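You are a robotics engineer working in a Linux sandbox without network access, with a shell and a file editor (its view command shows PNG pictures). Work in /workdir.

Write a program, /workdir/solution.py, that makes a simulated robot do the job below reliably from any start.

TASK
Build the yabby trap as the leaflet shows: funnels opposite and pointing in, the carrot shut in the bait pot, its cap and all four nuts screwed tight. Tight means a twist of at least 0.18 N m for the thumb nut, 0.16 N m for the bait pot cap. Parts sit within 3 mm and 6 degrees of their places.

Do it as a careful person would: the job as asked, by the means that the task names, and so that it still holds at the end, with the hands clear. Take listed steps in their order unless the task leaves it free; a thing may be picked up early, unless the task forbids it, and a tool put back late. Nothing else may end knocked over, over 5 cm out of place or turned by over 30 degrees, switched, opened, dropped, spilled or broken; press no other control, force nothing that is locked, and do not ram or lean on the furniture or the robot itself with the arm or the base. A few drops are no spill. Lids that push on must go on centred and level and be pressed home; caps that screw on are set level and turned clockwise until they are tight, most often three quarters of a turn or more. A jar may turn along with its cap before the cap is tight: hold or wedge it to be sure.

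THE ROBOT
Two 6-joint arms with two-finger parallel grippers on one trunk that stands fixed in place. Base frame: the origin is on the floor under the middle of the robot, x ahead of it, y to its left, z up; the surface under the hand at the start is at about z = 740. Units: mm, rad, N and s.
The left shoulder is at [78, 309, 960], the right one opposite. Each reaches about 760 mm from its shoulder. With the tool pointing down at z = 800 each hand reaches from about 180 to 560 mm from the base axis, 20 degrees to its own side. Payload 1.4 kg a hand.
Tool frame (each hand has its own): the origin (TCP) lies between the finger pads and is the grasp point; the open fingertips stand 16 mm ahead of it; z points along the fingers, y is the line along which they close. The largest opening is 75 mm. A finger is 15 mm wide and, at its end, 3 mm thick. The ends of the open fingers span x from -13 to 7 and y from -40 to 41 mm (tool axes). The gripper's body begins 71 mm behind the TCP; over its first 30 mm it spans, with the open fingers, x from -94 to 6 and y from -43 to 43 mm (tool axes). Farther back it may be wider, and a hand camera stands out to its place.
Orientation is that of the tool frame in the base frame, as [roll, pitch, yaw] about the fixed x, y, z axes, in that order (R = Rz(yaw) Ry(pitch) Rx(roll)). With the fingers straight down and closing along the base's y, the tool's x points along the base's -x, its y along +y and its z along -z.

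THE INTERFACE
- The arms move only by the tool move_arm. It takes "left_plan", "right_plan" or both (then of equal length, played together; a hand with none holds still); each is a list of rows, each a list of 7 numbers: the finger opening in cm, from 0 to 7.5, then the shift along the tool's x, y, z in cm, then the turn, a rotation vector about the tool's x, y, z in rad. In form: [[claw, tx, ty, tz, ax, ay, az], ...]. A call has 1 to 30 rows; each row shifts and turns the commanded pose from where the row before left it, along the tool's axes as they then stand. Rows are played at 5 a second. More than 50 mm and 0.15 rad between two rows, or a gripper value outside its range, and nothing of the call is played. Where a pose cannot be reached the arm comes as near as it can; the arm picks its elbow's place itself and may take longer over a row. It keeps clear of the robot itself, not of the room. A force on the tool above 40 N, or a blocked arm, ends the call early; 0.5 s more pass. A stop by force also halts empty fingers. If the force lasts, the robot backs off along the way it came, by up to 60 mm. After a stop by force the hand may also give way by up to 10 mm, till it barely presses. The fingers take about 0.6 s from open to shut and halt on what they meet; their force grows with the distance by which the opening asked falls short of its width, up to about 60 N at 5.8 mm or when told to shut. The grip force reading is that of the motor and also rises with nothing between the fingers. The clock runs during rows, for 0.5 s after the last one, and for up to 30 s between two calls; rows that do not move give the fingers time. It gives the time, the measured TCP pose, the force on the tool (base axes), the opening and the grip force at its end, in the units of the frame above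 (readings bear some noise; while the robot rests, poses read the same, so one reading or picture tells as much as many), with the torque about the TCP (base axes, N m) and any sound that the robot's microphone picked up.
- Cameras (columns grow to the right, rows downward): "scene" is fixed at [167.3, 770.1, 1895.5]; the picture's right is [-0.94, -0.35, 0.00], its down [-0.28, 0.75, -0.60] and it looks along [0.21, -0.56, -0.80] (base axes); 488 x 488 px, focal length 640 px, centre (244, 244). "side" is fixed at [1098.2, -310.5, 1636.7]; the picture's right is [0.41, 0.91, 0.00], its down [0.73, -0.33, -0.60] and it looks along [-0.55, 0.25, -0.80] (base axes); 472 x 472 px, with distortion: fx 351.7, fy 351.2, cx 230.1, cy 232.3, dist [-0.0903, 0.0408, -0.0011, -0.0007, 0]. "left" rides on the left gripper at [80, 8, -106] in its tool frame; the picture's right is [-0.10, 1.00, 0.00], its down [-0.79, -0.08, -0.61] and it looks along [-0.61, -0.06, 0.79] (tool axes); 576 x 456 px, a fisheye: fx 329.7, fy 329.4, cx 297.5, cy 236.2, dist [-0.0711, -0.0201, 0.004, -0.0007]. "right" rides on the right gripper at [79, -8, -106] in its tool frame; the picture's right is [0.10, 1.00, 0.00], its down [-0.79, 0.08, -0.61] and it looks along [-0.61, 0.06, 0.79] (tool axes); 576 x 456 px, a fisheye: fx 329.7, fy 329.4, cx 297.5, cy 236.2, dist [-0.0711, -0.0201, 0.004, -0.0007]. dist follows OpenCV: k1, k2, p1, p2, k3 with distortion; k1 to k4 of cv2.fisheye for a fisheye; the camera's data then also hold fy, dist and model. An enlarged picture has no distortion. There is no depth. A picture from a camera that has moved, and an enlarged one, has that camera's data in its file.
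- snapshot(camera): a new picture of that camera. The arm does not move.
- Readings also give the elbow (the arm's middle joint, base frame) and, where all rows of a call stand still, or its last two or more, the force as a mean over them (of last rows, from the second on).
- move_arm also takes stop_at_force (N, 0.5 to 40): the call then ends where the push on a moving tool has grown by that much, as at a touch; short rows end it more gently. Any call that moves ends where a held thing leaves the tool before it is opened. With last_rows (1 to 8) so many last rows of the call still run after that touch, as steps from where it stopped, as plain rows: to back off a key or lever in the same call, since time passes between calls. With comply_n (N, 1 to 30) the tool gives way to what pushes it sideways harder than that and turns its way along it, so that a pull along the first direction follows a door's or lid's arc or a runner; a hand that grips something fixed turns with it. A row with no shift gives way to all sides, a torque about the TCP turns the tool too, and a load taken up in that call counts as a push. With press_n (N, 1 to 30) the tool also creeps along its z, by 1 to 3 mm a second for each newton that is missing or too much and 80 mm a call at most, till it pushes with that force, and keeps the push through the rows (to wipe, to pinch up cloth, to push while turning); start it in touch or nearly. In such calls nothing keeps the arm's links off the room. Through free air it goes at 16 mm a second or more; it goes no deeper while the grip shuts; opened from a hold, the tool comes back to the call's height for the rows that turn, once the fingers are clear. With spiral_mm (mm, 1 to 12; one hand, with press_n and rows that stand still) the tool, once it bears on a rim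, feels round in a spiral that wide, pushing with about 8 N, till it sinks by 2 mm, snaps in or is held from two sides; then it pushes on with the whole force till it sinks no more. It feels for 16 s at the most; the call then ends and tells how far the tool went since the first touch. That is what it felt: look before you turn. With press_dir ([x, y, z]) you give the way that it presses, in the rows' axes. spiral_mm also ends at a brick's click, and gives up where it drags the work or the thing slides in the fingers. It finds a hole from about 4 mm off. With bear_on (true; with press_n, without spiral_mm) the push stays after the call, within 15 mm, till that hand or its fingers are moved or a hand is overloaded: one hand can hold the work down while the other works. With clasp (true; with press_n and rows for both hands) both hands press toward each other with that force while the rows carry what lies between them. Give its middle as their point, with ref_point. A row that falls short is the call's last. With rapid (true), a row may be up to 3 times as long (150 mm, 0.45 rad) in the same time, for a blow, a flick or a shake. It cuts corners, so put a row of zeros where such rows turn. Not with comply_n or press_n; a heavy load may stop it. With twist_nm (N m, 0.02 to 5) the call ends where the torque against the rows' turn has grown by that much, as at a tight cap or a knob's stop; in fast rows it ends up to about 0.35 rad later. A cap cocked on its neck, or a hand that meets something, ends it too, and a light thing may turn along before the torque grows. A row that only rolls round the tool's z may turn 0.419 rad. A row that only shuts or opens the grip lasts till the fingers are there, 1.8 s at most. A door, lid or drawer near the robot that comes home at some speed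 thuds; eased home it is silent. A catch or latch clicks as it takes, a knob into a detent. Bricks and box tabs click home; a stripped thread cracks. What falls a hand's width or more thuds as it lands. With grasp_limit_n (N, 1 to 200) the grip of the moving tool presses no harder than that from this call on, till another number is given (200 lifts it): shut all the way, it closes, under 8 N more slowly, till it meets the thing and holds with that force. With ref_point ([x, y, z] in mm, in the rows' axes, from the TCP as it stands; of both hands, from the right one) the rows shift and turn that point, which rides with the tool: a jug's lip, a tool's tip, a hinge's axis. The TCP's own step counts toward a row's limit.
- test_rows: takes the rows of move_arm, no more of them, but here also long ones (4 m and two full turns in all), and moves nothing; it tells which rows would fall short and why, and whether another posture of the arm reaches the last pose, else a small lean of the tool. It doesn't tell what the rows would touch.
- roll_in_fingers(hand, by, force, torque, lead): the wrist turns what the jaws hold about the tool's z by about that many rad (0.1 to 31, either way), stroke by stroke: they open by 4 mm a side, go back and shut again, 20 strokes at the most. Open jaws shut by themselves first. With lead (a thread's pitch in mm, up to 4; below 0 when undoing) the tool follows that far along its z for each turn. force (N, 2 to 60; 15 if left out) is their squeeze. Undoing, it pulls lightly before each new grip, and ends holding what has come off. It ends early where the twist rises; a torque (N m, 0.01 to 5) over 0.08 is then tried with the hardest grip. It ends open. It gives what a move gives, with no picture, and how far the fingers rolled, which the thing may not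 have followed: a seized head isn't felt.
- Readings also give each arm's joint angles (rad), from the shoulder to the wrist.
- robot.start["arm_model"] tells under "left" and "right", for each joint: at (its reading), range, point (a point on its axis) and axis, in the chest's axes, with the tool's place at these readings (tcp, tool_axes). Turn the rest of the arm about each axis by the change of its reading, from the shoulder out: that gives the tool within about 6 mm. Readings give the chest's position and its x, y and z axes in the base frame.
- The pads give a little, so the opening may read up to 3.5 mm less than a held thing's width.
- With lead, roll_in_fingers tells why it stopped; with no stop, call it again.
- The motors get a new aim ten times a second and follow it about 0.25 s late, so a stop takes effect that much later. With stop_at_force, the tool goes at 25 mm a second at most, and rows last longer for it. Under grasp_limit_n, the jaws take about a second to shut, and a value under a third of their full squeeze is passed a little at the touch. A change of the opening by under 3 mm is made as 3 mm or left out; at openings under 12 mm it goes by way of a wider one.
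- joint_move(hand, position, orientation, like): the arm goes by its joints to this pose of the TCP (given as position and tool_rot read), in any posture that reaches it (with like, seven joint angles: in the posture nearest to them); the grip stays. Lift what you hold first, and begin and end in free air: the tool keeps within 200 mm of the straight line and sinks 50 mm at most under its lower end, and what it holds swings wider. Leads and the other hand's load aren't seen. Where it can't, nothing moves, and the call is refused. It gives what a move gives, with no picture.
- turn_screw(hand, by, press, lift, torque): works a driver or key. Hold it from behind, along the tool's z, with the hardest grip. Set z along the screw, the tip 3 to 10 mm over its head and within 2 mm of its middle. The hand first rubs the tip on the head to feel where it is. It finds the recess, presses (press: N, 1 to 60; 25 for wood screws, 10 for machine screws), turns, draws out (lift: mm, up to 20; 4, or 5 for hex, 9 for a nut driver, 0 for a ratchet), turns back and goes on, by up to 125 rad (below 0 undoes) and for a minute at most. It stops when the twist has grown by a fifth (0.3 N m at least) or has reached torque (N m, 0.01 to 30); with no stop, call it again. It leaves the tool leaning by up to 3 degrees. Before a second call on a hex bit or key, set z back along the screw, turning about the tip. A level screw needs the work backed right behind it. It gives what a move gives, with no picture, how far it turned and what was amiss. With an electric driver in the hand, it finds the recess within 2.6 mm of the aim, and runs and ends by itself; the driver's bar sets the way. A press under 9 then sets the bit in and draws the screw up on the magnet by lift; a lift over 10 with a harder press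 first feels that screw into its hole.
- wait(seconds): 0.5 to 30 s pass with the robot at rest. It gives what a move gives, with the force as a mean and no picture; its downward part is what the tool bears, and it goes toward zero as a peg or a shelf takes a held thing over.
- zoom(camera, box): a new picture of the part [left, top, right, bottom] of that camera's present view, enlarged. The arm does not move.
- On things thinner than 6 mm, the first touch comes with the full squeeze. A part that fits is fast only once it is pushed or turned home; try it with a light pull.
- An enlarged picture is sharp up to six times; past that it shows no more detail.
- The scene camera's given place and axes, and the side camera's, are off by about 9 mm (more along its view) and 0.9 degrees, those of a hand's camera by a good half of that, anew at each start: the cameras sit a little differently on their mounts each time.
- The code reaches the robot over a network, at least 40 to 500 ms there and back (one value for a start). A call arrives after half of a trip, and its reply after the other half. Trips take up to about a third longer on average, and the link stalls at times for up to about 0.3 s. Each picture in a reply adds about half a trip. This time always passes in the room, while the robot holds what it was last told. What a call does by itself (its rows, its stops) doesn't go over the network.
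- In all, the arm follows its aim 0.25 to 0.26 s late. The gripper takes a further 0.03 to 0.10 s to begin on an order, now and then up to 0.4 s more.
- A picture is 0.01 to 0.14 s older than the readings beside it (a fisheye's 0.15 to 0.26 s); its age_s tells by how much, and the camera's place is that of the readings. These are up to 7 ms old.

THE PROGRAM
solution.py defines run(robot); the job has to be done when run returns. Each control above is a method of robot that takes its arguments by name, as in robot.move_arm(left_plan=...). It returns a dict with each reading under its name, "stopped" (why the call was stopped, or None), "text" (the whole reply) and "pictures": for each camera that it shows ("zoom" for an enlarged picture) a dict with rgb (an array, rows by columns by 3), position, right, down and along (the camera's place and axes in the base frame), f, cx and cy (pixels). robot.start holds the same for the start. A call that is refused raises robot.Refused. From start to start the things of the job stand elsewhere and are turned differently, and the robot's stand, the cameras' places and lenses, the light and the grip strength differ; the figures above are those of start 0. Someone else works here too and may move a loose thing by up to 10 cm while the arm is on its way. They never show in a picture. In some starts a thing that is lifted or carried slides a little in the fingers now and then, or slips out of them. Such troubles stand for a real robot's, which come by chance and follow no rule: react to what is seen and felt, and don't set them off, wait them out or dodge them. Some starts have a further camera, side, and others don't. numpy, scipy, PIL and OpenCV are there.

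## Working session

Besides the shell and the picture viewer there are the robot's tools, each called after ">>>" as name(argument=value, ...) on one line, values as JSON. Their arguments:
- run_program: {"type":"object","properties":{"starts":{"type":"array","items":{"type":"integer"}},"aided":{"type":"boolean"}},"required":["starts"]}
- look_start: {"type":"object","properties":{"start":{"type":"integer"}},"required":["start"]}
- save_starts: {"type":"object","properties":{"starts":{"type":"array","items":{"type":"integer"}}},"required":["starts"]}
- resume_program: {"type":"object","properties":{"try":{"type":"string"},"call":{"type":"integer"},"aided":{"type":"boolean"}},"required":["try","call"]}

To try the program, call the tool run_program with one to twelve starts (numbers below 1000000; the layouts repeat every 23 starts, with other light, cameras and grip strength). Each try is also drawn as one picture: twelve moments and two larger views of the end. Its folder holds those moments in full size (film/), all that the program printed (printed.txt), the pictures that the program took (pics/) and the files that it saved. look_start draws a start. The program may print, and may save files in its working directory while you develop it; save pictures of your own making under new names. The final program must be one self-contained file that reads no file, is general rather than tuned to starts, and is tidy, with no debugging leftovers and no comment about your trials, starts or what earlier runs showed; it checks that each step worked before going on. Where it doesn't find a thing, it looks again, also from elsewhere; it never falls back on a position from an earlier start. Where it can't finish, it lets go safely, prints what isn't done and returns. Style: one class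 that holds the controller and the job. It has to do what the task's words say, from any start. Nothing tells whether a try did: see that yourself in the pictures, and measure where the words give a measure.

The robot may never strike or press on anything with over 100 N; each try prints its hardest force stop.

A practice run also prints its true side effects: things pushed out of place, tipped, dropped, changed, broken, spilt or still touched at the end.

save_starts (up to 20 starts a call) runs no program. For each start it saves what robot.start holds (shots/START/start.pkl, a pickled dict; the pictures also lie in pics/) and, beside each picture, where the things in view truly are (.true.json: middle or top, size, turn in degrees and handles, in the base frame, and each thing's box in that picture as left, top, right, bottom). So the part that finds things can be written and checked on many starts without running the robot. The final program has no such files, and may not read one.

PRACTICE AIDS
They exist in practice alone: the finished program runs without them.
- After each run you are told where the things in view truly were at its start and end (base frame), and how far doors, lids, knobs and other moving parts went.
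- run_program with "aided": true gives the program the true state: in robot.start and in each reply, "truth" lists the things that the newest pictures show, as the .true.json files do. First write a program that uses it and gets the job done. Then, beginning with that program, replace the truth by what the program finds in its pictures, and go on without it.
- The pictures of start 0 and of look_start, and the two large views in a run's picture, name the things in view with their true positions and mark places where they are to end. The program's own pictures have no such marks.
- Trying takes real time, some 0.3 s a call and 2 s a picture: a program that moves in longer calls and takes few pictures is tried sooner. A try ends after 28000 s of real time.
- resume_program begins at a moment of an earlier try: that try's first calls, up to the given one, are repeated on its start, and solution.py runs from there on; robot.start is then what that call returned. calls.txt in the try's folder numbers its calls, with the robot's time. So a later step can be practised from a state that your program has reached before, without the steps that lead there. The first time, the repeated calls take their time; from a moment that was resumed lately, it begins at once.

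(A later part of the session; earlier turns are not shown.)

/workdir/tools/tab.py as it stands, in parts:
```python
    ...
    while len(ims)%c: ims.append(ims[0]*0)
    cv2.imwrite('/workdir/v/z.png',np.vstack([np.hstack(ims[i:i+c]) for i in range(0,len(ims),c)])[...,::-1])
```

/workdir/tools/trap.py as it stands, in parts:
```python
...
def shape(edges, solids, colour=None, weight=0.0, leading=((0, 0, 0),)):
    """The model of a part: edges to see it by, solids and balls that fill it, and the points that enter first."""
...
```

```bash
cd /workdir; grep -n "^def \|^class \|^[A-Z_, ]* = \|^    def " src/a_geometry.py src/b_vision.py src/c_core.py | cut -c1-170
```

```text
src/a_geometry.py:19:PI = math.pi
src/a_geometry.py:20:TABLE = 740.0
src/a_geometry.py:25:def spin(axis, angle):
src/a_geometry.py:36:def shift(x=0.0, y=0.0, z=0.0):
src/a_geometry.py:44:def inverse(pose):
src/a_geometry.py:48:def motion(vector):
src/a_geometry.py:55:def twist(pose):
src/a_geometry.py:65:def adjoint(pose):
src/a_geometry.py:71:def carry(pose, points):
src/a_geometry.py:76:def heading(pose):
src/a_geometry.py:80:def wrap(angle, period=2 * PI):
src/a_geometry.py:84:def length(vectors):
src/a_geometry.py:88:def on_table(x, y, yaw=0.0):
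src/a_geometry.py:92:def between(start, goal, steps, braking=1):
src/a_geometry.py:101:SIDE = {"left": 1, "right": -1}
src/a_geometry.py:102:OTHER = {"left": "right", "right": "left"}
src/a_geometry.py:103:DOWN = spin(1, PI)
src/a_geometry.py:104:UPPER_ARM, FOREARM, FOREARM_BEND = 264.0, math.hypot(245, 60), math.atan2(60, 245)
src/a_geometry.py:105:FLANGE_TO_TOOL = np.array([44.0, 0.0, 166.3])
src/a_geometry.py:106:LOWEST = np.array([-2.583, -1.536, FOREARM_BEND + 0.15, -1.536, 0.035, -2.059])
src/a_geometry.py:107:HIGHEST = np.array([3.019, 2.059, 3.054, 1.536, 3.107, 2.059])
src/a_geometry.py:108:STIFFNESS = np.array([80.0, 80.0, 80.0, 10.0, 10.0, 10.0]) * 1000
src/a_geometry.py:109:FRICTION_LAG = np.array([5.0, 10.5, 5.0, 5.0, 6.0, 5.5]) / 1000
src/a_geometry.py:110:LEVERS = np.array([450, 450, 350, 220, 170, 110])
src/a_geometry.py:111:PLAY = 0.0011
src/a_geometry.py:113:JOINT_ERRORS = np.array([[0] * 6, [0] * 6, [0, 0.7, 1, 6, 3, 0], [-2.3, -0.5, -0.3, 0, -0.7, -0.4],
src/a_geometry.py:115:JOINT_SPREADS = np.array([[16] * 6, [PLAY * 1000] * 6, [0.01, 0.7, 1, 4, 4, 0.01], [1.2] + [0.5] * 5,
src/a_geometry.py:117:LINK_WEIGHTS = ((1, (0, 0, 130), 15.0), (2, (-50, 0, 120), 10.0), (3, (0, 0, 40), 4.5),
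src/a_geometry.py:121:def links(hand, joints):
src/a_geometry.py:130:def solve(hand, tool):
src/a_geometry.py:151:def strain(joints):
src/a_geometry.py:156:def out_from(hand, pose):
src/a_geometry.py:161:def joint_twists(hand, frames):
src/a_geometry.py:170:def point_rates(twists, point):
src/a_geometry.py:175:def own_weight(hand, frames):
src/a_geometry.py:184:def chain(start, end, radius, spacing=None):
src/a_geometry.py:190:FINGER_Z = np.array([14.9, 5.0, -12.0, -25.0, -40.0, -52.0, -62.0])
src/a_geometry.py:191:FINGER_THICKNESS = np.array([1.75, 3.44, 6.34, 11.63, 17.79, 22.43, 22.71])
src/a_geometry.py:194:def finger_balls():
src/a_geometry.py:203:FINGER = finger_balls()
src/a_geometry.py:204:PALM = np.vstack([chain((x, -38, -86), (x, 38, -86), 17, 26) for x in (-10, -33, -56, -79)]
src/a_geometry.py:206:CAMERA = np.vstack([chain((x, 0, z), (x, 16, z), 8, 17) for x, z in ((88, -108), (95, -117), (86, -124))]
src/a_geometry.py:208:ARM = ((1, chain((0, 0, 150), (0, 0, 264), 48)), (2, chain((-45, 0, 0), (-60, 0, 245), 46)),
src/a_geometry.py:212:def hand_balls(hand, gap):
src/a_geometry.py:218:def rough_hand_balls(hand, gap):
src/a_geometry.py:225:def above_table(hand, gap, tools):
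src/a_geometry.py:231:def carry_balls(pose, balls):
src/a_geometry.py:236:def arm_balls(hand, joints, tool_balls):
src/a_geometry.py:243:SLABS = np.array([[1, 0, 0], [0, 1, 0], [0, 0, 1], [0.7071, 0.7071, 0], [0.7071, -0.7071, 0]])
src/a_geometry.py:244:ROD_SPAN, ROD_TOP, POST_HEIGHT, WALL_LENGTH, WALL_HEIGHT = 112.0, 142.0, 112.0, 210.0, 105.0
src/a_geometry.py:245:POT_TOP, SOCKET_FLOOR, SOCKET_DEPTH, RIM_THICKNESS, GRIP_HEIGHT = 46.2, 10.0, 6.0, 6.5, 36.0
src/a_geometry.py:246:POST_TOP = SOCKET_FLOOR + POST_HEIGHT
src/a_geometry.py:247:QUARTERS = spin(2, np.arange(4) * PI / 2)
src/a_geometry.py:248:CORNERS = QUARTERS @ shift(ROD_SPAN, ROD_SPAN)
src/a_geometry.py:249:SLOTS = QUARTERS @ shift(0, -ROD_SPAN, 16)
src/a_geometry.py:250:RACK_SLOTS = shift(0, np.array([-79.0, -25.0, 29.0, 83.0]), 8) @ spin(0, 0.04)
src/a_geometry.py:253:def block(low, high, pose=np.eye(4)):
src/a_geometry.py:259:def drum(radius, bottom, top, pose=np.eye(4)):
src/a_geometry.py:263:def circle(radius, count=24):
src/a_geometry.py:268:def rectangle(half_x, half_y=None):
src/a_geometry.py:272:def prism(outline, bottom, top, pose=np.eye(4), creases="", parts="tbv"):
src/a_geometry.py:293:def shape(edges, solids, colour=None, weight=0.0, leading=((0, 0, 0),)):
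src/a_geometry.py:306:def joined(whole, part, pose):
src/a_geometry.py:314:def base_shape():
src/a_geometry.py:326:def post_shape():
src/a_geometry.py:334:def wall_shape(funnel):
src/a_geometry.py:342:def rack_shape():
src/a_geometry.py:349:def rim_shape():
src/a_geometry.py:359:def leaflet_shape():
src/a_geometry.py:366:def lathe(profile, pose=np.eye(4), count=36):
src/a_geometry.py:383:def round_shape(profile, colour, weight):
src/a_geometry.py:388:def fingers_shape(gap):
src/a_geometry.py:400:SHAPES = {"base": base_shape(), "post": post_shape(), "mesh wall": wall_shape(False),
src/a_geometry.py:406:KIT = {"base": 1, "rack": 1, "leaflet": 1, "rim": 1, "cap": 1, "carrot": 1, "nut": 4, "post": 4,
src/a_geometry.py:408:ROUND = ("nut", "cap", "carrot")
src/a_geometry.py:410:TOPPLING = {"carrot": (14.5, 24.3, (0, 0.17)), "post": (11.0, POST_HEIGHT / 2, (0, 0.08))}
src/a_geometry.py:411:TRUNK = (block((-70, -440, 770), (160, 440, 862)), drum(45, 860, 1900),
src/a_geometry.py:413:SQUARE = block((-127, -127, 0), (127, 127, ROD_TOP))
src/a_geometry.py:414:LAYER = block((-200, -900, TABLE), (1000, 900, TABLE + ROD_TOP))
src/a_geometry.py:417:def tilted(kind, tilt):
src/a_geometry.py:423:def room_between(solids, balls, far=45.0):
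src/a_geometry.py:439:def room_to_balls(others, balls):
src/a_geometry.py:446:def hidden(points, solids, balls):
src/a_geometry.py:467:PAD = np.array([[1.0, 0.0, 9.0]])
src/a_geometry.py:468:BACK_OFF = 60.0
src/a_geometry.py:469:UPRIGHT_REACH = 438.0
src/a_geometry.py:470:GRIPPED = (0.012, 0.025, 0.012, 1.2, 0.5, 1.2)  # sigmas of a part's place in the fingers that have just shut
src/a_geometry.py:471:SLIDE = (0.01, 0.03, 0.01, 1.0, 0.1, 2.0)  # sigmas of its creep in them
src/a_geometry.py:472:SQUAT = (0.3, 0.3, 0.3, 0.5, 1.0, 0.8)  # how much of both is left for a round part, which hardly swings
src/a_geometry.py:473:NUDGE = (0, 0, 0.002, 0.5, 0.5, 0)  # sigmas of the base's creep on the table
src/a_geometry.py:474:STRAY = (0.001, 0.001, 0.002, 0.4, 0.4, 0.15)  # sigmas of what the filter may miss about a standing part
src/a_geometry.py:475:ON_ROD = (0.004, 0.004, 0.26, 0.5, 0.5, 3.5)  # sigmas of a post that may not be in its socket
src/a_geometry.py:476:RACKED = (0.04, 0.002, 0.006, 2, 1.5, 0.7)  # sigmas of a wall's place in its slot of the rack
src/a_geometry.py:477:ASKEW = (0.1, 0.04, 0.06, 30, 7, 8)  # sigmas of a wall that has fallen back onto the rack
src/a_geometry.py:478:ALL_ROUND, BOTH_WAYS = np.arange(24) * PI / 12, (0, PI)
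src/a_geometry.py:479:TILTS = np.radians([0, 10, 20, 30, 37, 44, 50])
src/a_geometry.py:480:WALL_PINCH = WALL_HEIGHT - 9
src/a_geometry.py:483:def grasps(points, yaws, tilts, best_tilt=None, leans=(0.0,)):
src/a_geometry.py:491:def hold(grasp_set, width, opening, lift, squeeze=200, clear_of=()):
src/a_geometry.py:500:def by_the_tips(usual):
src/a_geometry.py:505:def seats(places, height, yaws, contact, sinks=0.0):
src/a_geometry.py:514:WALL_HOLD = hold(grasps([(x, WALL_PINCH, abs(x) / 80) for x in (0, -25, 25, -50, -70)], BOTH_WAYS, TILTS[:6], 0.35),
src/a_geometry.py:516:HOLDS = {"nut": hold(grasps([(0, 10, 0), (0, 12.2, 0.3)], ALL_ROUND, TILTS, 0), 24, 48, 35),
src/a_geometry.py:529:ANY_TILT = np.radians(np.arange(-180, 180, 2.5))
src/a_geometry.py:530:RIGHTING = {kind: hold(grasps([(0, height, 0)], BOTH_WAYS, ANY_TILT), HOLDS[kind].width, HOLDS[kind].opening, 35,
src/a_geometry.py:532:MIDDLE = np.eye(4)[None]
src/a_geometry.py:534:SEATS = {"carrot": seats(MIDDLE, 20, ALL_ROUND, POT_TOP), "cap": seats(MIDDLE, 43, ALL_ROUND, POT_TOP, 5),
src/a_geometry.py:538:THREADS = {"nut": SimpleNamespace(pitch=1.0, tight=360.0, grasp=grasps([(0, 11.5, 0)], [0], [0], 0)[0][0]),
src/b_vision.py:5:OPEN_VIEW = SimpleNamespace(solids=[], balls=np.zeros((0, 4)))
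src/b_vision.py:8:def camera_pose(picture):
src/b_vision.py:15:def project(picture, points):
src/b_vision.py:32:def in_picture(picture, points, border=3):
src/b_vision.py:39:def ramp(values, low, high):
src/b_vision.py:43:def likeness(rgb, colour):
src/b_vision.py:53:def features(picture, colour):
src/b_vision.py:66:def edge_points(picture, model, pose, scenery, spacing=7.0):
src/b_vision.py:90:def edge_pixels(picture, pose, edges):
src/b_vision.py:102:def edge_strength(change):
src/b_vision.py:107:def nearest_edges(channels, pixels, normals, reach):
src/b_vision.py:125:def likely_twists(channels, pixels, normals, rates, spread, count):
src/b_vision.py:152:    def merit(draws):
src/b_vision.py:171:def refine(picture, model, expected, spread, pose, scenery, grain):
src/b_vision.py:205:def fit_edges(picture, model, expected, spread, scenery):
src/b_vision.py:219:CELL = 3.0
src/b_vision.py:220:CELLS = np.moveaxis(np.mgrid[-150:1000:CELL, -850:850:CELL, 0:1][..., 0], 0, -1).astype(np.float32)
src/b_vision.py:223:def mark(colour, height, width, least, yaws=(0,), doubt=4.0):
src/b_vision.py:230:MARKS = {"base": mark("orange", 28, 43, 0.55, np.arange(-2.5, 3) * PI / 12, 6),
src/b_vision.py:237:def proof(fit, kind, lying=False):
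src/b_vision.py:244:def handle_shows(picture, rim):
src/b_vision.py:251:def disc(diameter):
src/b_vision.py:255:def sample(picture, channels, points):
src/b_vision.py:261:def top_view(picture, eye, height):
src/b_vision.py:267:def paleness(picture, eye, height):
src/b_vision.py:277:def lying_posts(picture, eye):
src/b_vision.py:291:def post_tops(picture, eye):
src/b_vision.py:308:def guesses(picture, eye, kind, known, strayed):
src/b_vision.py:343:def pot_is_filled(picture, base):
src/b_vision.py:351:def hull_of(cells):
src/b_vision.py:356:def cell_of(points):
src/b_vision.py:362:def bare_table(picture, eye, inside):
src/b_vision.py:375:def table_depth(views, things):
src/c_core.py:5:class Setback(Exception):
src/c_core.py:9:class Body:
src/c_core.py:12:    def __init__(self, kind, parent, local, index):
src/c_core.py:19:class TrapBuilder:
src/c_core.py:22:    def __init__(self, robot):
src/c_core.py:48:    def extend(self, sigmas):
src/c_core.py:55:    def add(self, kind, parent, local, sigmas):
src/c_core.py:60:    def rebase(self, body, parent, local, sigmas, about=np.eye(4)):
src/c_core.py:66:    def loosen(self, body, sigmas, about=np.eye(4)):
src/c_core.py:70:    def error_terms(self, hand, joints, way):
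src/c_core.py:75:    def joint_errors(self, hand, joints, way):
src/c_core.py:79:    def true_joints(self, hand):
src/c_core.py:83:    def stand(self, hand):
src/c_core.py:87:    def pose(self, body):
src/c_core.py:94:    def tool(self, hand):
src/c_core.py:97:    def rates(self, body):
src/c_core.py:111:    def relation(self, observer, body):
src/c_core.py:116:    def correct(self, change):
src/c_core.py:122:    def learn(self, observer, body, seen, information):
src/c_core.py:137:    def solids(self, leave_out=()):
src/c_core.py:146:    def balls(self, hand, joints, tool_balls):
src/c_core.py:151:    def picture(self, camera, box=None):
src/c_core.py:160:    def close_up(self, camera, points, border=10.0):
src/c_core.py:173:    def scenery(self, camera, body, eye):
src/c_core.py:189:    def insight(self, hand, tool, body):
src/c_core.py:198:    def match(self, picture, body):
src/c_core.py:206:    def measure(self, picture, body, least=0.45):
src/c_core.py:214:    def track(self, picture, body, sigmas, about=np.eye(4)):
src/c_core.py:230:    def see_load(self, picture, part):
src/c_core.py:236:    def outline(self, body):
src/c_core.py:241:    def read_joints(self, hand):
src/c_core.py:246:    def note_joints(self, hand, joints):
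src/c_core.py:259:    def call(self, control, **arguments):
src/c_core.py:266:    def check_load(self, hand, stopped):
src/c_core.py:274:    def lose(self, part, how):
src/c_core.py:283:    def play(self, hand, aims, **options):
src/c_core.py:311:    def get_in_step(self, hand):
src/c_core.py:322:    def giving(self, hand, joints, force, point):
src/c_core.py:328:    def holding(self, hand, joints):
src/c_core.py:336:    def follow(self, hand, path, rest=1, free=True, push=0.0, **options):
src/c_core.py:356:    def reach(self, hand, tool):
src/c_core.py:360:    def slide(self, hand, goal, step=12.0, **options):
src/c_core.py:367:    def grip(self, hand, claw, rows=2, **options):
src/c_core.py:371:    def room_check(self, hand, leave_out=(), gap=None, grasping=False):
src/c_core.py:398:    def route(self, hand, goal):
src/c_core.py:444:    def travel(self, hand, goal):
src/c_core.py:462:    def viewpoints(self, hand, target, distances):
```

```bash
cd /workdir; sed -n 366,545p src/a_geometry.py; sed -n 219,350p src/b_vision.py
```

```text
def lathe(profile, pose=np.eye(4), count=36):
    """Outline edges of a convex body turned from (radius, height) pairs that rise."""
    profile = np.array([(0, profile[0][1]), *profile, (0, profile[-1][1])], float)
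    slope = np.diff(profile, axis=0)
    normals = np.c_[slope[:, 1], np.zeros(len(slope)), -slope[:, 0]] / length(slope)[:, None]
    corners = np.c_[profile[:, 0] * (1 + (PI / count) ** 2 / 3), np.zeros(len(profile)), profile[:, 1]]
    edges, none = [], np.zeros(3)
    for k in range(count):
        before, here, middle, there = pose @ spin(2, (k + np.array([-0.5, 0, 0.5, 1])) * 2 * PI / count)
        points, faces = carry(here, corners), normals @ middle[:3, :3].T
        for i in range(1, len(profile) - 1):
            edges.append([points[i], carry(there, corners)[i], faces[i - 1], faces[i], none])
            if i < len(profile) - 2:
                edges.append([points[i], points[i + 1], before[:3, :3] @ normals[i], faces[i], none])
    return edges


def round_shape(profile, colour, weight):
    radius, height = np.max(profile, 0)
    return shape(lathe(profile), [drum(radius, 0, height)], colour, weight)


def fingers_shape(gap):
    """The outlines of the two fingers as the hand's own camera sees them."""
    edges = []
    for side in (-1, 1):
        outer = np.c_[7.87 + (16 - FINGER_Z) * 0.011, gap / 2 + FINGER_THICKNESS, FINGER_Z]
        inner = np.array([[-50, gap / 2 + 1.94, -33.2], [-5.36, gap / 2 - 0.81, 14.9], [7.87, gap / 2 - 0.81, 14.9]])
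        for line, outward in ((outer, side), (inner, -side)):
            line = line * [1, side, 1]
            edges += [[*ends, (-1, outward * 0.01, 1), (1, 0, -1), (1, 1, 1)] for ends in zip(line, line[1:])]
    return shape(edges, [])


SHAPES = {"base": base_shape(), "post": post_shape(), "mesh wall": wall_shape(False),
          "funnel wall": wall_shape(True), "rack": rack_shape(), "rim": rim_shape(), "leaflet": leaflet_shape(),
          "fingers": fingers_shape(75),
          "nut": round_shape(((6.9, 0), (13.1, 2.4), (13.1, 12.4)), "brass", 0.4),
          "cap": round_shape(((25.9, 0), (25.9, 22.7), (24.2, 24.4)), "orange", 0.2),
          "carrot": round_shape(((13.0, 0), (14.6, 9.4), (14.5, 47.5), (13.6, 48.6)), "orange", 0.3)}
KIT = {"base": 1, "rack": 1, "leaflet": 1, "rim": 1, "cap": 1, "carrot": 1, "nut": 4, "post": 4,
       "mesh wall": 2, "funnel wall": 2}
ROUND = ("nut", "cap", "carrot")
# Half width and half height of the parts that can topple, and the tilts from which they fall back upright.
TOPPLING = {"carrot": (14.5, 24.3, (0, 0.17)), "post": (11.0, POST_HEIGHT / 2, (0, 0.08))}
TRUNK = (block((-70, -440, 770), (160, 440, 862)), drum(45, 860, 1900),
         drum(62, 860, 990, shift(60, 300)), drum(62, 860, 990, shift(60, -300)))
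SQUARE = block((-127, -127, 0), (127, 127, ROD_TOP))
LAYER = block((-200, -900, TABLE), (1000, 900, TABLE + ROD_TOP))


def tilted(kind, tilt):
    """The pose of a part that touches the table at a tilt, with its middle over the origin."""
    radius, middle, _ = TOPPLING.get(kind, (0, 0, ()))
    return shift(z=radius * abs(math.sin(tilt)) + middle * abs(math.cos(tilt))) @ spin(1, tilt) @ shift(z=-middle)


def room_between(solids, balls, far=45.0):
    """The least room, up to a far limit, between the solids and the balls (last two axes)."""
    flat = balls.reshape(-1, 4)
    room = np.full(len(flat), far)
    for pose, half in solids:
        extent = np.abs(pose[:3, :3]) @ half[:3] + far
        near = np.flatnonzero(flat[:, 2] - flat[:, 3] < pose[2, 3] + extent[2])
        for axis in (1, 0):
            near = near[np.abs(flat[near, axis] - pose[axis, 3]) - flat[near, 3] < extent[axis]]
        if len(near):
            beyond = np.abs((flat[near, :3] - pose[:3, 3]) @ (pose[:3, :3] @ SLABS.T)) - half
            distance = np.maximum(length(np.maximum(beyond[:, :3], 0)), beyond.max(1))
            room[near] = np.minimum(room[near], distance - flat[near, 3])
    return room.reshape(balls.shape[:-1]).min(-1)


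def room_to_balls(others, balls):
    """The least room between two sets of balls; the second may have further leading axes."""
    square = ((balls[..., :3] ** 2).sum(-1)[..., None] - 2 * balls[..., :3] @ others[:, :3].T
              + (others[:, :3] ** 2).sum(-1))
    return (np.sqrt(np.maximum(square, 0)) - others[:, 3] - balls[..., 3:]).min((-1, -2))


def hidden(points, solids, balls):
    """Which points (camera axes) lie behind the solids or the balls."""
    distance = length(points)
    rays = points / distance[:, None]
    depth = rays @ balls[:, :3].T
    aside = length(balls[:, :3]) ** 2 - depth ** 2
    covered = ((aside < balls[:, 3] ** 2) & (depth > 0) & (depth < distance[:, None] + balls[:, 3] / 2)).any(1)
    for pose, half in solids:
        normals = pose[:3, :3] @ SLABS.T
        inner = half - 0.4
        if half[3] == half[0]:
            inner = inner * [0.92, 0.92, 1, 0.92, 0.92]
        rate, middle = rays @ normals + 1e-9, pose[:3, 3] @ normals
        first, second = (middle - inner) / rate, (middle + inner) / rate
        enter, leave = np.minimum(first, second).max(1), np.maximum(first, second).min(1)
        covered |= (enter < leave) & (leave > 0) & (enter < distance)
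    return covered


# ------------------------------------------------------------------ how the parts are held and where they go

PAD = np.array([[1.0, 0.0, 9.0]])
BACK_OFF = 60.0
UPRIGHT_REACH = 438.0
GRIPPED = (0.012, 0.025, 0.012, 1.2, 0.5, 1.2)  # sigmas of a part's place in the fingers that have just shut
SLIDE = (0.01, 0.03, 0.01, 1.0, 0.1, 2.0)  # sigmas of its creep in them
SQUAT = (0.3, 0.3, 0.3, 0.5, 1.0, 0.8)  # how much of both is left for a round part, which hardly swings
NUDGE = (0, 0, 0.002, 0.5, 0.5, 0)  # sigmas of the base's creep on the table
STRAY = (0.001, 0.001, 0.002, 0.4, 0.4, 0.15)  # sigmas of what the filter may miss about a standing part
ON_ROD = (0.004, 0.004, 0.26, 0.5, 0.5, 3.5)  # sigmas of a post that may not be in its socket
RACKED = (0.04, 0.002, 0.006, 2, 1.5, 0.7)  # sigmas of a wall's place in its slot of the rack
ASKEW = (0.1, 0.04, 0.06, 30, 7, 8)  # sigmas of a wall that has fallen back onto the rack
ALL_ROUND, BOTH_WAYS = np.arange(24) * PI / 12, (0, PI)
TILTS = np.radians([0, 10, 20, 30, 37, 44, 50])
WALL_PINCH = WALL_HEIGHT - 9


def grasps(points, yaws, tilts, best_tilt=None, leans=(0.0,)):
    """Tool poses in a part's axes that put the pads on one of the points (x, z, cost), and their costs."""
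    rows = np.array([(*point, yaw, tilt, lean) for point in points for yaw in yaws for tilt in tilts for lean in leans])
    x, z, cost, yaw, tilt, lean = rows.T
    poses = spin(2, yaw) @ shift(x, 0, z) @ spin(0, lean) @ spin(1, -tilt) @ DOWN @ shift(*-PAD[0])
    return poses, cost + 2 * lean ** 2 + (0 if best_tilt is None else 2 * (tilt - best_tilt) ** 2)


def hold(grasp_set, width, opening, lift, squeeze=200, clear_of=()):
    """A way to hold a part: the grasps, the fingers' gap on it and before it, and how far it is first lifted."""
    poses, costs = grasp_set
    hands = np.vstack([hand_balls(hand, opening) for hand in SIDE])
    room = np.min([room_between(clear_of, carry_balls(poses @ shift(z=-back), hands)) for back in (0, 30, 60)], 0)
    return SimpleNamespace(grasps=poses[room > 6], costs=(costs + 3 / room)[room > 6], width=width, opening=opening,
                           lift=lift, squeeze=squeeze)


def by_the_tips(usual):
    """A hold with the part nearer to the ends of the fingers, which reaches a little farther."""
    return SimpleNamespace(**dict(vars(usual), grasps=usual.grasps @ shift(4.5, 0, -5.4)))


def seats(places, height, yaws, contact, sinks=0.0):
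    """Place by place, the poses on the base at which a part is let go.

    With them go the height at which it first touches and how far it sinks afterwards.
    """
    poses = (places @ shift(z=height))[:, None] @ spin(2, np.array(yaws, float))
    return SimpleNamespace(places=poses, contact=contact, rise=contact + 25 - poses[0, 0, 2, 3], sinks=sinks)


WALL_HOLD = hold(grasps([(x, WALL_PINCH, abs(x) / 80) for x in (0, -25, 25, -50, -70)], BOTH_WAYS, TILTS[:6], 0.35),
                 3, 26, 45)
HOLDS = {"nut": hold(grasps([(0, 10, 0), (0, 12.2, 0.3)], ALL_ROUND, TILTS, 0), 24, 48, 35),
         "cap": hold(grasps([(0, 17, 0)], ALL_ROUND, TILTS, 0), 51, 75, 35),
         "upright cap": hold(grasps([(0, 17, 0)], ALL_ROUND, [0], 0), 51, 75, 35),
         "carrot": hold(grasps([(0, 45, 0)], ALL_ROUND, TILTS, 0), 28, 54, 35, 20),
         "post": hold(grasps([(0, 80, 0), (0, 95, 0.2), (0, 105, 0.5)], ALL_ROUND[::6], np.r_[TILTS, 0.98, 1.08], 0.45),
                      22, 48, 30),
         "mesh wall": WALL_HOLD, "funnel wall": WALL_HOLD,
         "give wall": hold(grasps([(-70, WALL_PINCH, 0)], BOTH_WAYS, TILTS[4:5], 0), 3, 26, 45),
         "take wall": hold(grasps([(-50, WALL_PINCH, 0)], BOTH_WAYS, TILTS[5:6], 0), 3, 30, 0),
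         "rim": hold(grasps([(x, GRIP_HEIGHT, abs(x) / 60) for x in (0, -10)], BOTH_WAYS, TILTS[:6], 0.2,
                            np.radians(np.arange(-50, 51, 10))), 25, 48, 30),
         "wire": hold(grasps([(x, GRIP_HEIGHT - 1, 0) for x in (-60, -80)], BOTH_WAYS, TILTS, 0.5), 5, 34, 0),
         "base": hold(grasps([(0, 36, 0)], ALL_ROUND, TILTS, 0.5), 43, 75, 0, clear_of=SHAPES["base"].solids[1:])}
ANY_TILT = np.radians(np.arange(-180, 180, 2.5))
RIGHTING = {kind: hold(grasps([(0, height, 0)], BOTH_WAYS, ANY_TILT), HOLDS[kind].width, HOLDS[kind].opening, 35,
                       HOLDS[kind].squeeze) for kind, height in (("carrot", 35), ("post", 80))}
MIDDLE = np.eye(4)[None]
# In the leaflet's order.  The rim's handle runs along the funnel walls.
SEATS = {"carrot": seats(MIDDLE, 20, ALL_ROUND, POT_TOP), "cap": seats(MIDDLE, 43, ALL_ROUND, POT_TOP, 5),
         "post": seats(CORNERS, SOCKET_FLOOR, ALL_ROUND[::6], ROD_TOP),
         "mesh wall": seats(SLOTS[1::2], 0, BOTH_WAYS, POST_TOP), "funnel wall": seats(SLOTS[::2], 0, [0], POST_TOP),
         "rim": seats(MIDDLE, POST_TOP, BOTH_WAYS, ROD_TOP), "nut": seats(CORNERS, 135.5, ALL_ROUND, ROD_TOP, 5.5)}
THREADS = {"nut": SimpleNamespace(pitch=1.0, tight=360.0, grasp=grasps([(0, 11.5, 0)], [0], [0], 0)[0][0]),
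           "cap": SimpleNamespace(pitch=4.0, tight=280.0, grasp=grasps([(0, 17, 0)], [0], [0], 0)[0][0])}
CELL = 3.0
CELLS = np.moveaxis(np.mgrid[-150:1000:CELL, -850:850:CELL, 0:1][..., 0], 0, -1).astype(np.float32)


def mark(colour, height, width, least, yaws=(0,), doubt=4.0):
    """What shows a part in a top view, the least match that proves it, the yaws to try and the doubt in mm."""
    step = yaws[1] - yaws[0] if len(yaws) > 1 else 2e-4
    return SimpleNamespace(colour=colour, height=height, width=width, least=least, yaws=yaws, doubt=doubt,
                           sigmas=[1e-4, 1e-4, step / 2, 300, 300, 0.05])


MARKS = {"base": mark("orange", 28, 43, 0.55, np.arange(-2.5, 3) * PI / 12, 6),
         "rack": mark("green", 62, 230, 0.4, np.arange(-2, 3) * 0.2, 18),
         "rim": mark("brass", GRIP_HEIGHT, 26, 0.55, np.add.outer([0, PI / 2], [-0.2, 0, 0.2]).ravel(), 7),
         "cap": mark("orange", 12, 52, 0.65), "carrot": mark("orange", 24, 29, 0.65), "nut": mark("brass", 7, 26, 0.6),
         "post": mark(None, POST_HEIGHT, 22, 0.68, np.arange(3) * PI / 6)}


def proof(fit, kind, lying=False):
    """How well a fit proves a part; a standing post has to show its ends, as any rod or leg has upright edges."""
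    if fit is None:
        return 0.0
    return min(fit.match, fit.level_match + 0.25 * lying if kind == "post" else 1) - 0.006 * fit.surprise ** 2


def handle_shows(picture, rim):
    """Whether the yellow grip runs along the x axis of a rim at a pose (camera axes), and not across it."""
    ends = np.array([(x, y, GRIP_HEIGHT + z) for x in (-23, 23) for y, z in circle(9)])
    along, across = likeness(sample(picture, picture["rgb"], carry(rim @ QUARTERS[:2], ends)), "brass").mean(1)
    return along > max(0.45, across + 0.25)


def disc(diameter):
    return cv2.getStructuringElement(cv2.MORPH_ELLIPSE, (int(diameter / CELL) // 2 * 2 + 1,) * 2)


def sample(picture, channels, points):
    """The values of a picture's channels at points (camera axes)."""
    pixels = project(picture, points).astype(np.float32)
    return cv2.remap(np.ascontiguousarray(channels), pixels[..., 0], pixels[..., 1], cv2.INTER_LINEAR)


def top_view(picture, eye, height):
    """A picture laid out on a level plane over the table, and which of the CELLS it shows."""
    points = carry(inverse(eye) @ shift(z=TABLE + height), CELLS)
    return sample(picture, picture["rgb"], points), in_picture(picture, points)


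def paleness(picture, eye, height):
    """How much the cells of a top view stand out from what is round them as a post's bare metal does."""
    rgb, seen = top_view(picture, eye, height)
    red, _, blue = np.moveaxis(rgb.astype(np.float32) + 6, -1, 0)
    pale = cv2.morphologyEx(cv2.GaussianBlur((blue - red) / (blue + red), (0, 0), 1.2), cv2.MORPH_TOPHAT, disc(39))
    bright = cv2.GaussianBlur(blue, (0, 0), 1.5)
    pale = cv2.GaussianBlur(pale, (0, 0), 1.5) * ramp(bright / cv2.blur(blue, (15, 15)), 0.8, 1.05)
    return pale * ramp(bright, 50, 90) * cv2.erode(seen.astype(np.uint8), disc(15))


def lying_posts(picture, eye):
    """Pale bars of a post's length, the likeliest first."""
    pale, yaws, merits = np.minimum(paleness(picture, eye, 20), 0.06), np.arange(24) * PI / 24, []
    for yaw in yaws:
        along, across = np.abs(np.tensordot(spin(2, -yaw)[:2, :2], np.mgrid[-78:79:CELL, -78:79:CELL], 1))
        line, ends = (across < 2) & (along < 40), (across < 9) * np.select([along < 56, along < 78], [1, -1])
        weakest, bounded = cv2.erode(pale, line.astype(np.uint8)), cv2.filter2D(pale, -1, ends / ends.sum())
        merits.append(np.minimum(2 * weakest, 0.6 * bounded))
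    merit, way = cv2.GaussianBlur(np.max(merits, 0), (0, 0), 1), np.argmax(merits, 0)
    peaks = (merit == cv2.dilate(merit, disc(39))) & (merit > 0.008)
    middles, yaws = CELLS[peaks] + [0, 0, TABLE + TOPPLING["post"][0]], yaws[way[peaks]]
    return [(middles[k], yaws[k], PI / 2) for k in np.argsort(-merit[peaks])]


def post_tops(picture, eye):
    """Pale spots that have an upright shaft under them, the likeliest first."""
    pale = paleness(picture, eye, POST_HEIGHT)
    peaks = (pale == cv2.dilate(pale, disc(24))) & (pale > 0.008)
    if not peaks.any():
        return []
    tops = CELLS[peaks] + [0, 0, TABLE + POST_HEIGHT]
    across = np.cross(tops - eye[:3, 3], [0, 0, 1])
    rows = tops[:, None] + (across / length(across)[:, None])[:, None] * np.arange(-18, 19, 1.5)[:, None]
    shafts = np.hstack([rows - [0, 0, down] for down in range(20, 105, 6)])
    shade = sample(picture, picture["rgb"].mean(2).astype(np.float32), carry(inverse(eye), shafts))
    stripes = np.diff(np.log(shade + 10).reshape(len(tops), -1, rows.shape[1]))
    usual = np.median(stripes, 1)
    merit = np.minimum(pale[peaks], 0.06) ** 0.5 * usual.std(1) / (np.abs(stripes - usual[:, None]).mean((1, 2)) + 0.03)
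    return [(tops[k], 0.0, 0.0) for k in np.argsort(-merit) if merit[k] > 0.18]


def guesses(picture, eye, kind, known, strayed):
    """Marks, yaws and tilts at which a picture suggests a part, beside some known solids; the likeliest first."""
    if kind == "post":
        in_turn = itertools.zip_longest(post_tops(picture, eye), lying_posts(picture, eye) if strayed else [])
        return [guess for pair in in_turn for guess in pair if guess]
    sign, found = MARKS[kind], []
    rgb, seen = top_view(picture, eye, sign.height)
    orange = seen & (likeness(rgb, "orange") > 0.6)
    mask = seen & (likeness(rgb, sign.colour) > 0.5) & (orange == (sign.colour == "orange"))
    rays = carry(inverse(eye) @ shift(z=TABLE + sign.height), CELLS[mask])
    mask[mask] = ~hidden(2 * rays, [(inverse(eye) @ pose, half + 3) for pose, half in known], OPEN_VIEW.balls)
    mask = cv2.morphologyEx(mask.astype(np.uint8), cv2.MORPH_OPEN, np.ones((2, 2)), anchor=(0, 0))
    mask = cv2.morphologyEx(mask, cv2.MORPH_CLOSE, disc(sign.width / 3.5))
    for contour in cv2.findContours(mask, cv2.RETR_EXTERNAL, cv2.CHAIN_APPROX_NONE)[0]:
        rim = CELLS[contour[:, 0, 1], contour[:, 0, 0], :2]
        middle, sides, angle = cv2.minAreaRect(rim)
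        misfit, yaw = abs(min(sides) + CELL - sign.width) / sign.width, 0.0
        if kind == "rim":
            # Seen from aside, the lying grip is drawn out along the line of sight.
            stretch = math.dist((*middle, TABLE + sign.height), eye[:3, 3]) / (eye[2, 3] - TABLE - sign.height)
            size = np.sort(sides) + CELL
            misfit = length(size / size.clip([26, 56], np.multiply([26, 62], stretch)) - 1)
            yaw = math.radians(angle)
        if misfit > (0.65 if strayed and kind != "rim" else 0.35):
            continue
        if kind == "rack":
            funnels = orange & (cv2.fillConvexPoly(np.zeros_like(mask), cv2.convexHull(contour), 1) > 0)
            if not funnels.any():
                continue
            x, y = CELLS[funnels].mean(0)[:2] - middle
            yaw = math.atan2(-x, y)
        found.append((misfit, ((*middle, TABLE + sign.height), yaw, 0.0)))
    return [guess for _, guess in sorted(found)]


def pot_is_filled(picture, base):
    """Whether the pot's mouth is as bright an orange as its lip, for a pose of the base in the camera's axes."""
    rings = np.array([np.c_[circle(radius), np.full(24, POT_TOP)] for radius in (6, 19.6)])
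    rgb = sample(picture, picture["rgb"], carry(base, rings))
    mouth, lip = np.median(likeness(rgb, "orange") * rgb[..., 0], 1)
    return mouth > max(0.75 * lip, 30)
```

```bash
cd /workdir; sed -n 135,285p src/c_core.py; sed -n 371,397p src/c_core.py; sed -n 460,500p src/c_core.py
```

```text
        self.covariance = (self.covariance + self.covariance.T) / 2

    def solids(self, leave_out=()):
        """The solids of the robot's trunk and of all parts whose places are known; those done belong to the base."""
        solids = list(TRUNK)
        for part in self.parts:
            if part.known and not part.done and part not in leave_out:
                pose = self.pose(part)
                solids += [(pose @ solid, half) for solid, half in part.shape.solids]
        return solids

    def balls(self, hand, joints, tool_balls):
        return carry_balls(self.stand(hand), arm_balls(hand, joints, tool_balls))

    # -------------------------------------------------------------- seeing

    def picture(self, camera, box=None):
        if box is None:
            picture = self.robot.snapshot(camera=camera)["pictures"][camera]
        else:
            picture = self.robot.zoom(camera=camera, box=[float(edge) for edge in box])["pictures"]["zoom"]
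        if camera in SIDE:
            self.note_joints(camera, solve(camera, camera_pose(picture) @ inverse(self.arms[camera].mount))[0])
        return dict(picture, camera=camera)

    def close_up(self, camera, points, border=10.0):
        """A picture that is enlarged to points in the room, with a border in mm."""
        lens = self.lenses[camera]
        points = carry(inverse(self.pose(self.cameras[camera])), points)
        size = np.array(lens["rgb"].shape[1::-1])
        pixels = project(lens, points).clip(0, size)
        scale = lens["f"] / length(points).min()
        side = max(np.ptp(pixels, axis=0).max() + 2 * border * scale, size[0] * scale / 5, size[0] / 6)
        if side > 0.8 * size.min():
            return self.picture(camera)
        corner = ((pixels.min(0) + pixels.max(0) - side) / 2).clip(0, size - side)
        return self.picture(camera, np.r_[corner, corner + side])

    def scenery(self, camera, body, eye):
        """What may hide a body from a camera at a pose, in that camera's axes."""
        to_camera = inverse(eye)
        if body.kind == "fingers":
            return OPEN_VIEW
        balls = []
        for hand, arm in self.arms.items():
            in_tool = hand_balls(hand, arm.gap)
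            if hand == camera:
                balls.append(carry_balls(inverse(self.cameras[hand].local), in_tool[:-len(CAMERA)]) + [0, 0, 0, 0.5])
            else:
                in_room = self.balls(hand, self.true_joints(hand), carry_balls(arm.tool.local, in_tool))
                balls.append(carry_balls(to_camera, in_room) + [0, 0, 0, 2])
        return SimpleNamespace(solids=[(to_camera @ pose, half) for pose, half in self.solids([body])],
                               balls=np.vstack(balls))

    def insight(self, hand, tool, body):
        """How much a picture that a hand takes at a pose would tell about a body."""
        eye = tool @ self.cameras[hand].local
        pose = inverse(eye) @ self.pose(body)
        edges = edge_points(self.lenses[hand], body.shape, pose, self.scenery(hand, body, eye), 12.0)
        _, normals, rates, _ = edge_pixels(self.lenses[hand], pose, edges)
        across = np.einsum("ni,nij->nj", normals, rates) * [0.01, 0.01, 0.01, 1, 1, 1]
        return np.linalg.slogdet(np.eye(6) + across.T @ across)[1]

    def match(self, picture, body):
        """Fits a body to a picture, near where it is believed to be."""
        camera = self.cameras[picture["camera"]]
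        expected, rates = self.relation(camera, body)
        spread = rates @ self.covariance @ rates.T + np.diag([1e-4 ** 2] * 3 + [0.02 ** 2] * 3)
        scenery = self.scenery(picture["camera"], body, self.pose(camera))
        return fit_edges(picture, body.shape, expected, spread, scenery)

    def measure(self, picture, body, least=0.45):
        """Fits a body to a picture and, where it matches, learns from that."""
        fit = self.match(picture, body)
        if fit is None or fit.match < least or fit.surprise > 6:
            return False
        self.learn(self.cameras[picture["camera"]], body, fit.seen, fit.information)
        return True

    def track(self, picture, body, sigmas, about=np.eye(4)):
        """Measures a body that may have shifted by some sigmas or, if that fits clearly better, by much more."""
        before, best = self.covariance, (0.45, None, self.covariance)
        for factor, handicap in ((1, 0.0), (4, 1.0), (12, 1.6)):
            self.covariance = before.copy()
            self.loosen(body, np.multiply(sigmas, factor), about)
            fit = self.match(picture, body)
            if fit is not None and fit.surprise < 6 and fit.match - handicap / fit.points ** 0.5 > best[0]:
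                best = fit.match - handicap / fit.points ** 0.5, fit, self.covariance
            if best[0] > 0.72:
                break
        _, fit, self.covariance = best
        if fit is not None:
            self.learn(self.cameras[picture["camera"]], body, fit.seen, fit.information)
        return fit is not None

    def see_load(self, picture, part):
        """Measures a held part, which may have crept down in the fingers and swung about them."""
        tool = self.pose(part.parent)
        pads = inverse(self.pose(part)) @ shift(*carry(tool, PAD)[0]) @ spin(2, heading(tool))
        return self.track(picture, part, np.multiply(SLIDE, SQUAT if part.kind in ROUND else 1), pads)

    def outline(self, body):
        return carry(self.pose(body), body.shape.edges[:, :2].reshape(-1, 3))

    # -------------------------------------------------------------- moving

    def read_joints(self, hand):
        roll, pitch, yaw = self.reply[hand + "_tool_rot"]
        read = shift(*self.reply[hand + "_position"]) @ spin(2, yaw) @ spin(1, pitch) @ spin(0, roll)
        return solve(hand, read)[0]

    def note_joints(self, hand, joints):
        """Takes a new reading; the farther the joints have turned, the less is known of their play."""
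        arm = self.arms[hand]
        travel = np.maximum(np.abs(joints - arm.joints) - 0.001, 0)
        arm.way = np.clip(arm.way + np.sign(joints - arm.joints) * travel / 0.002, -1, 1)
        kept = np.exp(-travel.sum() / 2 - np.minimum(travel, 0.01) * 20)
        play = np.arange(arm.index.start + 6, arm.index.start + 12)
        arm.errors[1] *= kept
        self.covariance[play, :] *= kept[:, None]
        self.covariance[:, play] *= kept
        self.covariance[play, play] += (1 - kept ** 2) * PLAY ** 2
        arm.joints = joints

    def call(self, control, **arguments):
        self.reply = getattr(self.robot, control)(**arguments)
        for hand, arm in self.arms.items():
            self.note_joints(hand, self.read_joints(hand))
            arm.gap = self.reply[hand + "_finger_gap"]
        return self.reply["stopped"]

    def check_load(self, hand, stopped):
        arm = self.arms[hand]
        if arm.load is not None and (arm.gap < 0.4 * arm.hold.width or "left the tool" in (stopped or "")):
            part, arm.load = arm.load, None
            if self.over_seat(part, 15):
                self.put_in_seat(part)
            raise self.lose(part, "slipped out of the fingers")

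    def lose(self, part, how):
        """Doubts where a part is or, for a loose one, keeps it only as a hint; gives the setback to raise."""
        if part.parent in (self.rack, self.base) or self.holder(part):
            self.loosen(part, RACKED)
        else:
            self.rebase(part, None, on_table(*self.pose(part)[:2, 3], heading(self.pose(part))), np.ones(6))
            part.known, part.strayed, part.seat = False, True, None
        return Setback(f"the {part.kind} {how}")

    def play(self, hand, aims, **options):
        """Commands a series of joint angles, one a row; gives the reason if it was stopped."""
        arm = self.arms[hand]
    def room_check(self, hand, leave_out=(), gap=None, grasping=False):
        """A function that gives the room round the arm and its load for joint angles.

        For grasping, only the arm counts; the other will be out of the way, and the table may come near.
        The robot itself keeps the hand, as it reckons its place and as if it were wide open, off the trunk.
        """
        arm, other = self.arms[hand], OTHER[hand]
        gap = arm.gap if gap is None else gap
        load = np.zeros((0, 4))
        if arm.load is not None and not grasping:
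            load = carry_balls(arm.load.local, arm.load.shape.balls)
        fine = carry_balls(arm.tool.local, np.vstack([hand_balls(hand, gap), load]))
        rough = np.vstack([rough_hand_balls(hand, gap), load[::4]])
        solids = self.solids([*leave_out, arm.load]) + [LAYER] * bool(self.missing())
        neighbour = self.balls(other, self.true_joints(other), rough_hand_balls(other, self.arms[other].gap))

        def room(joints):
            own = self.balls(hand, joints, fine)
            height = (own[..., 2] - own[..., 3]).min(-1) - TABLE
            if grasping:
                reckoned = links(hand, joints - self.joint_errors(hand, joints, 0.0))[6]
                off_trunk = room_between(TRUNK, carry_balls(reckoned, hand_balls(hand, 75)), 50.0) - 5
                return np.min([room_between(solids, own), 8 * (height - 1.5), off_trunk], 0)
            off_neighbour = room_to_balls(neighbour, self.balls(hand, joints, rough))
            return np.min([room_between(solids, own), height, off_neighbour], 0)
        return room

        return True

    def viewpoints(self, hand, target, distances):
        """Free tool poses, drawn at random, from which a hand's camera has a point in the clear part of its picture."""
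        lows, highs = np.transpose([distances, (0.1, 1.35), (-2.6, 2.6), (-0.7, 0.7), (-0.4, 0.4), (0.15, 0.5)])
        distance, slope, bearing, roll, aside, ahead = self.random.uniform(lows, highs, (12000, 6)).T
        eyes = shift(*target) @ spin(2, bearing) @ spin(1, slope) @ shift(-distance) @ spin(0, roll) @ spin(2, aside)
        tools = eyes @ spin(1, ahead - PI / 2) @ DOWN @ shift(*-self.arms[hand].mount[:3, 3])
        joints, margin = self.reach(hand, tools)
        easy = (margin > 0.1) & (np.abs(joints[:, 4] - PI / 2) < 0.8) & (out_from(hand, tools) < 480)
        good = np.flatnonzero(easy)[:400]
        good = good[self.room_check(hand, gap=75)(joints[good]) > 20]
        return tools[good], joints[good]
```

```bash
cd /workdir; cat > /tmp/mont.py <<'E'
import sys,glob,os,cv2,numpy as np
run,a,b=sys.argv[1],int(sys.argv[2]),int(sys.argv[3]); cols=int(sys.argv[4]) if len(sys.argv)>4 else 8; size=int(sys.argv[5]) if len(sys.argv)>5 else 200
flt=sys.argv[6].split(',') if len(sys.argv)>6 else None
fs=sorted((int(os.path.basename(f).split('_')[0]),f) for f in glob.glob(f'/workdir/runs/{run}/pics/*.png'))
fs=[(n,f) for n,f in fs if a<=n<=b and (flt is None or any(x in os.path.basename(f) for x in flt))]
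ims=[]
for n,f in fs:
    im=cv2.imread(f); h,w=im.shape[:2]; s=size/max(h,w); im=cv2.resize(im,None,fx=s,fy=s,interpolation=cv2.INTER_AREA)
    c=np.zeros((size,size,3),np.uint8); c[:im.shape[0],:im.shape[1]]=im
    cv2.putText(c,os.path.basename(f)[:-4],(2,12),0,.42,(0,0,0),3); cv2.putText(c,os.path.basename(f)[:-4],(2,12),0,.42,(0,255,255),1); ims.append(c)
while len(ims)%cols: ims.append(np.zeros_like(ims[0]))
cv2.imwrite('/workdir/v/z.png',np.vstack([np.hstack(ims[i:i+cols]) for i in range(0,len(ims),cols)])); print(len(fs))
E
tail -3 runs/052_start374/calls.txt; ls runs/052_start374/pics | tail -3; python3 /tmp/mont.py 052_start374 690 1137 12 130 left,right
```

```text
1135 2278.0 s move_arm
1136 2282.4 s move_arm
1137 2283.9 s move_arm
987_left.png
995_left.json
995_left.png
54
```

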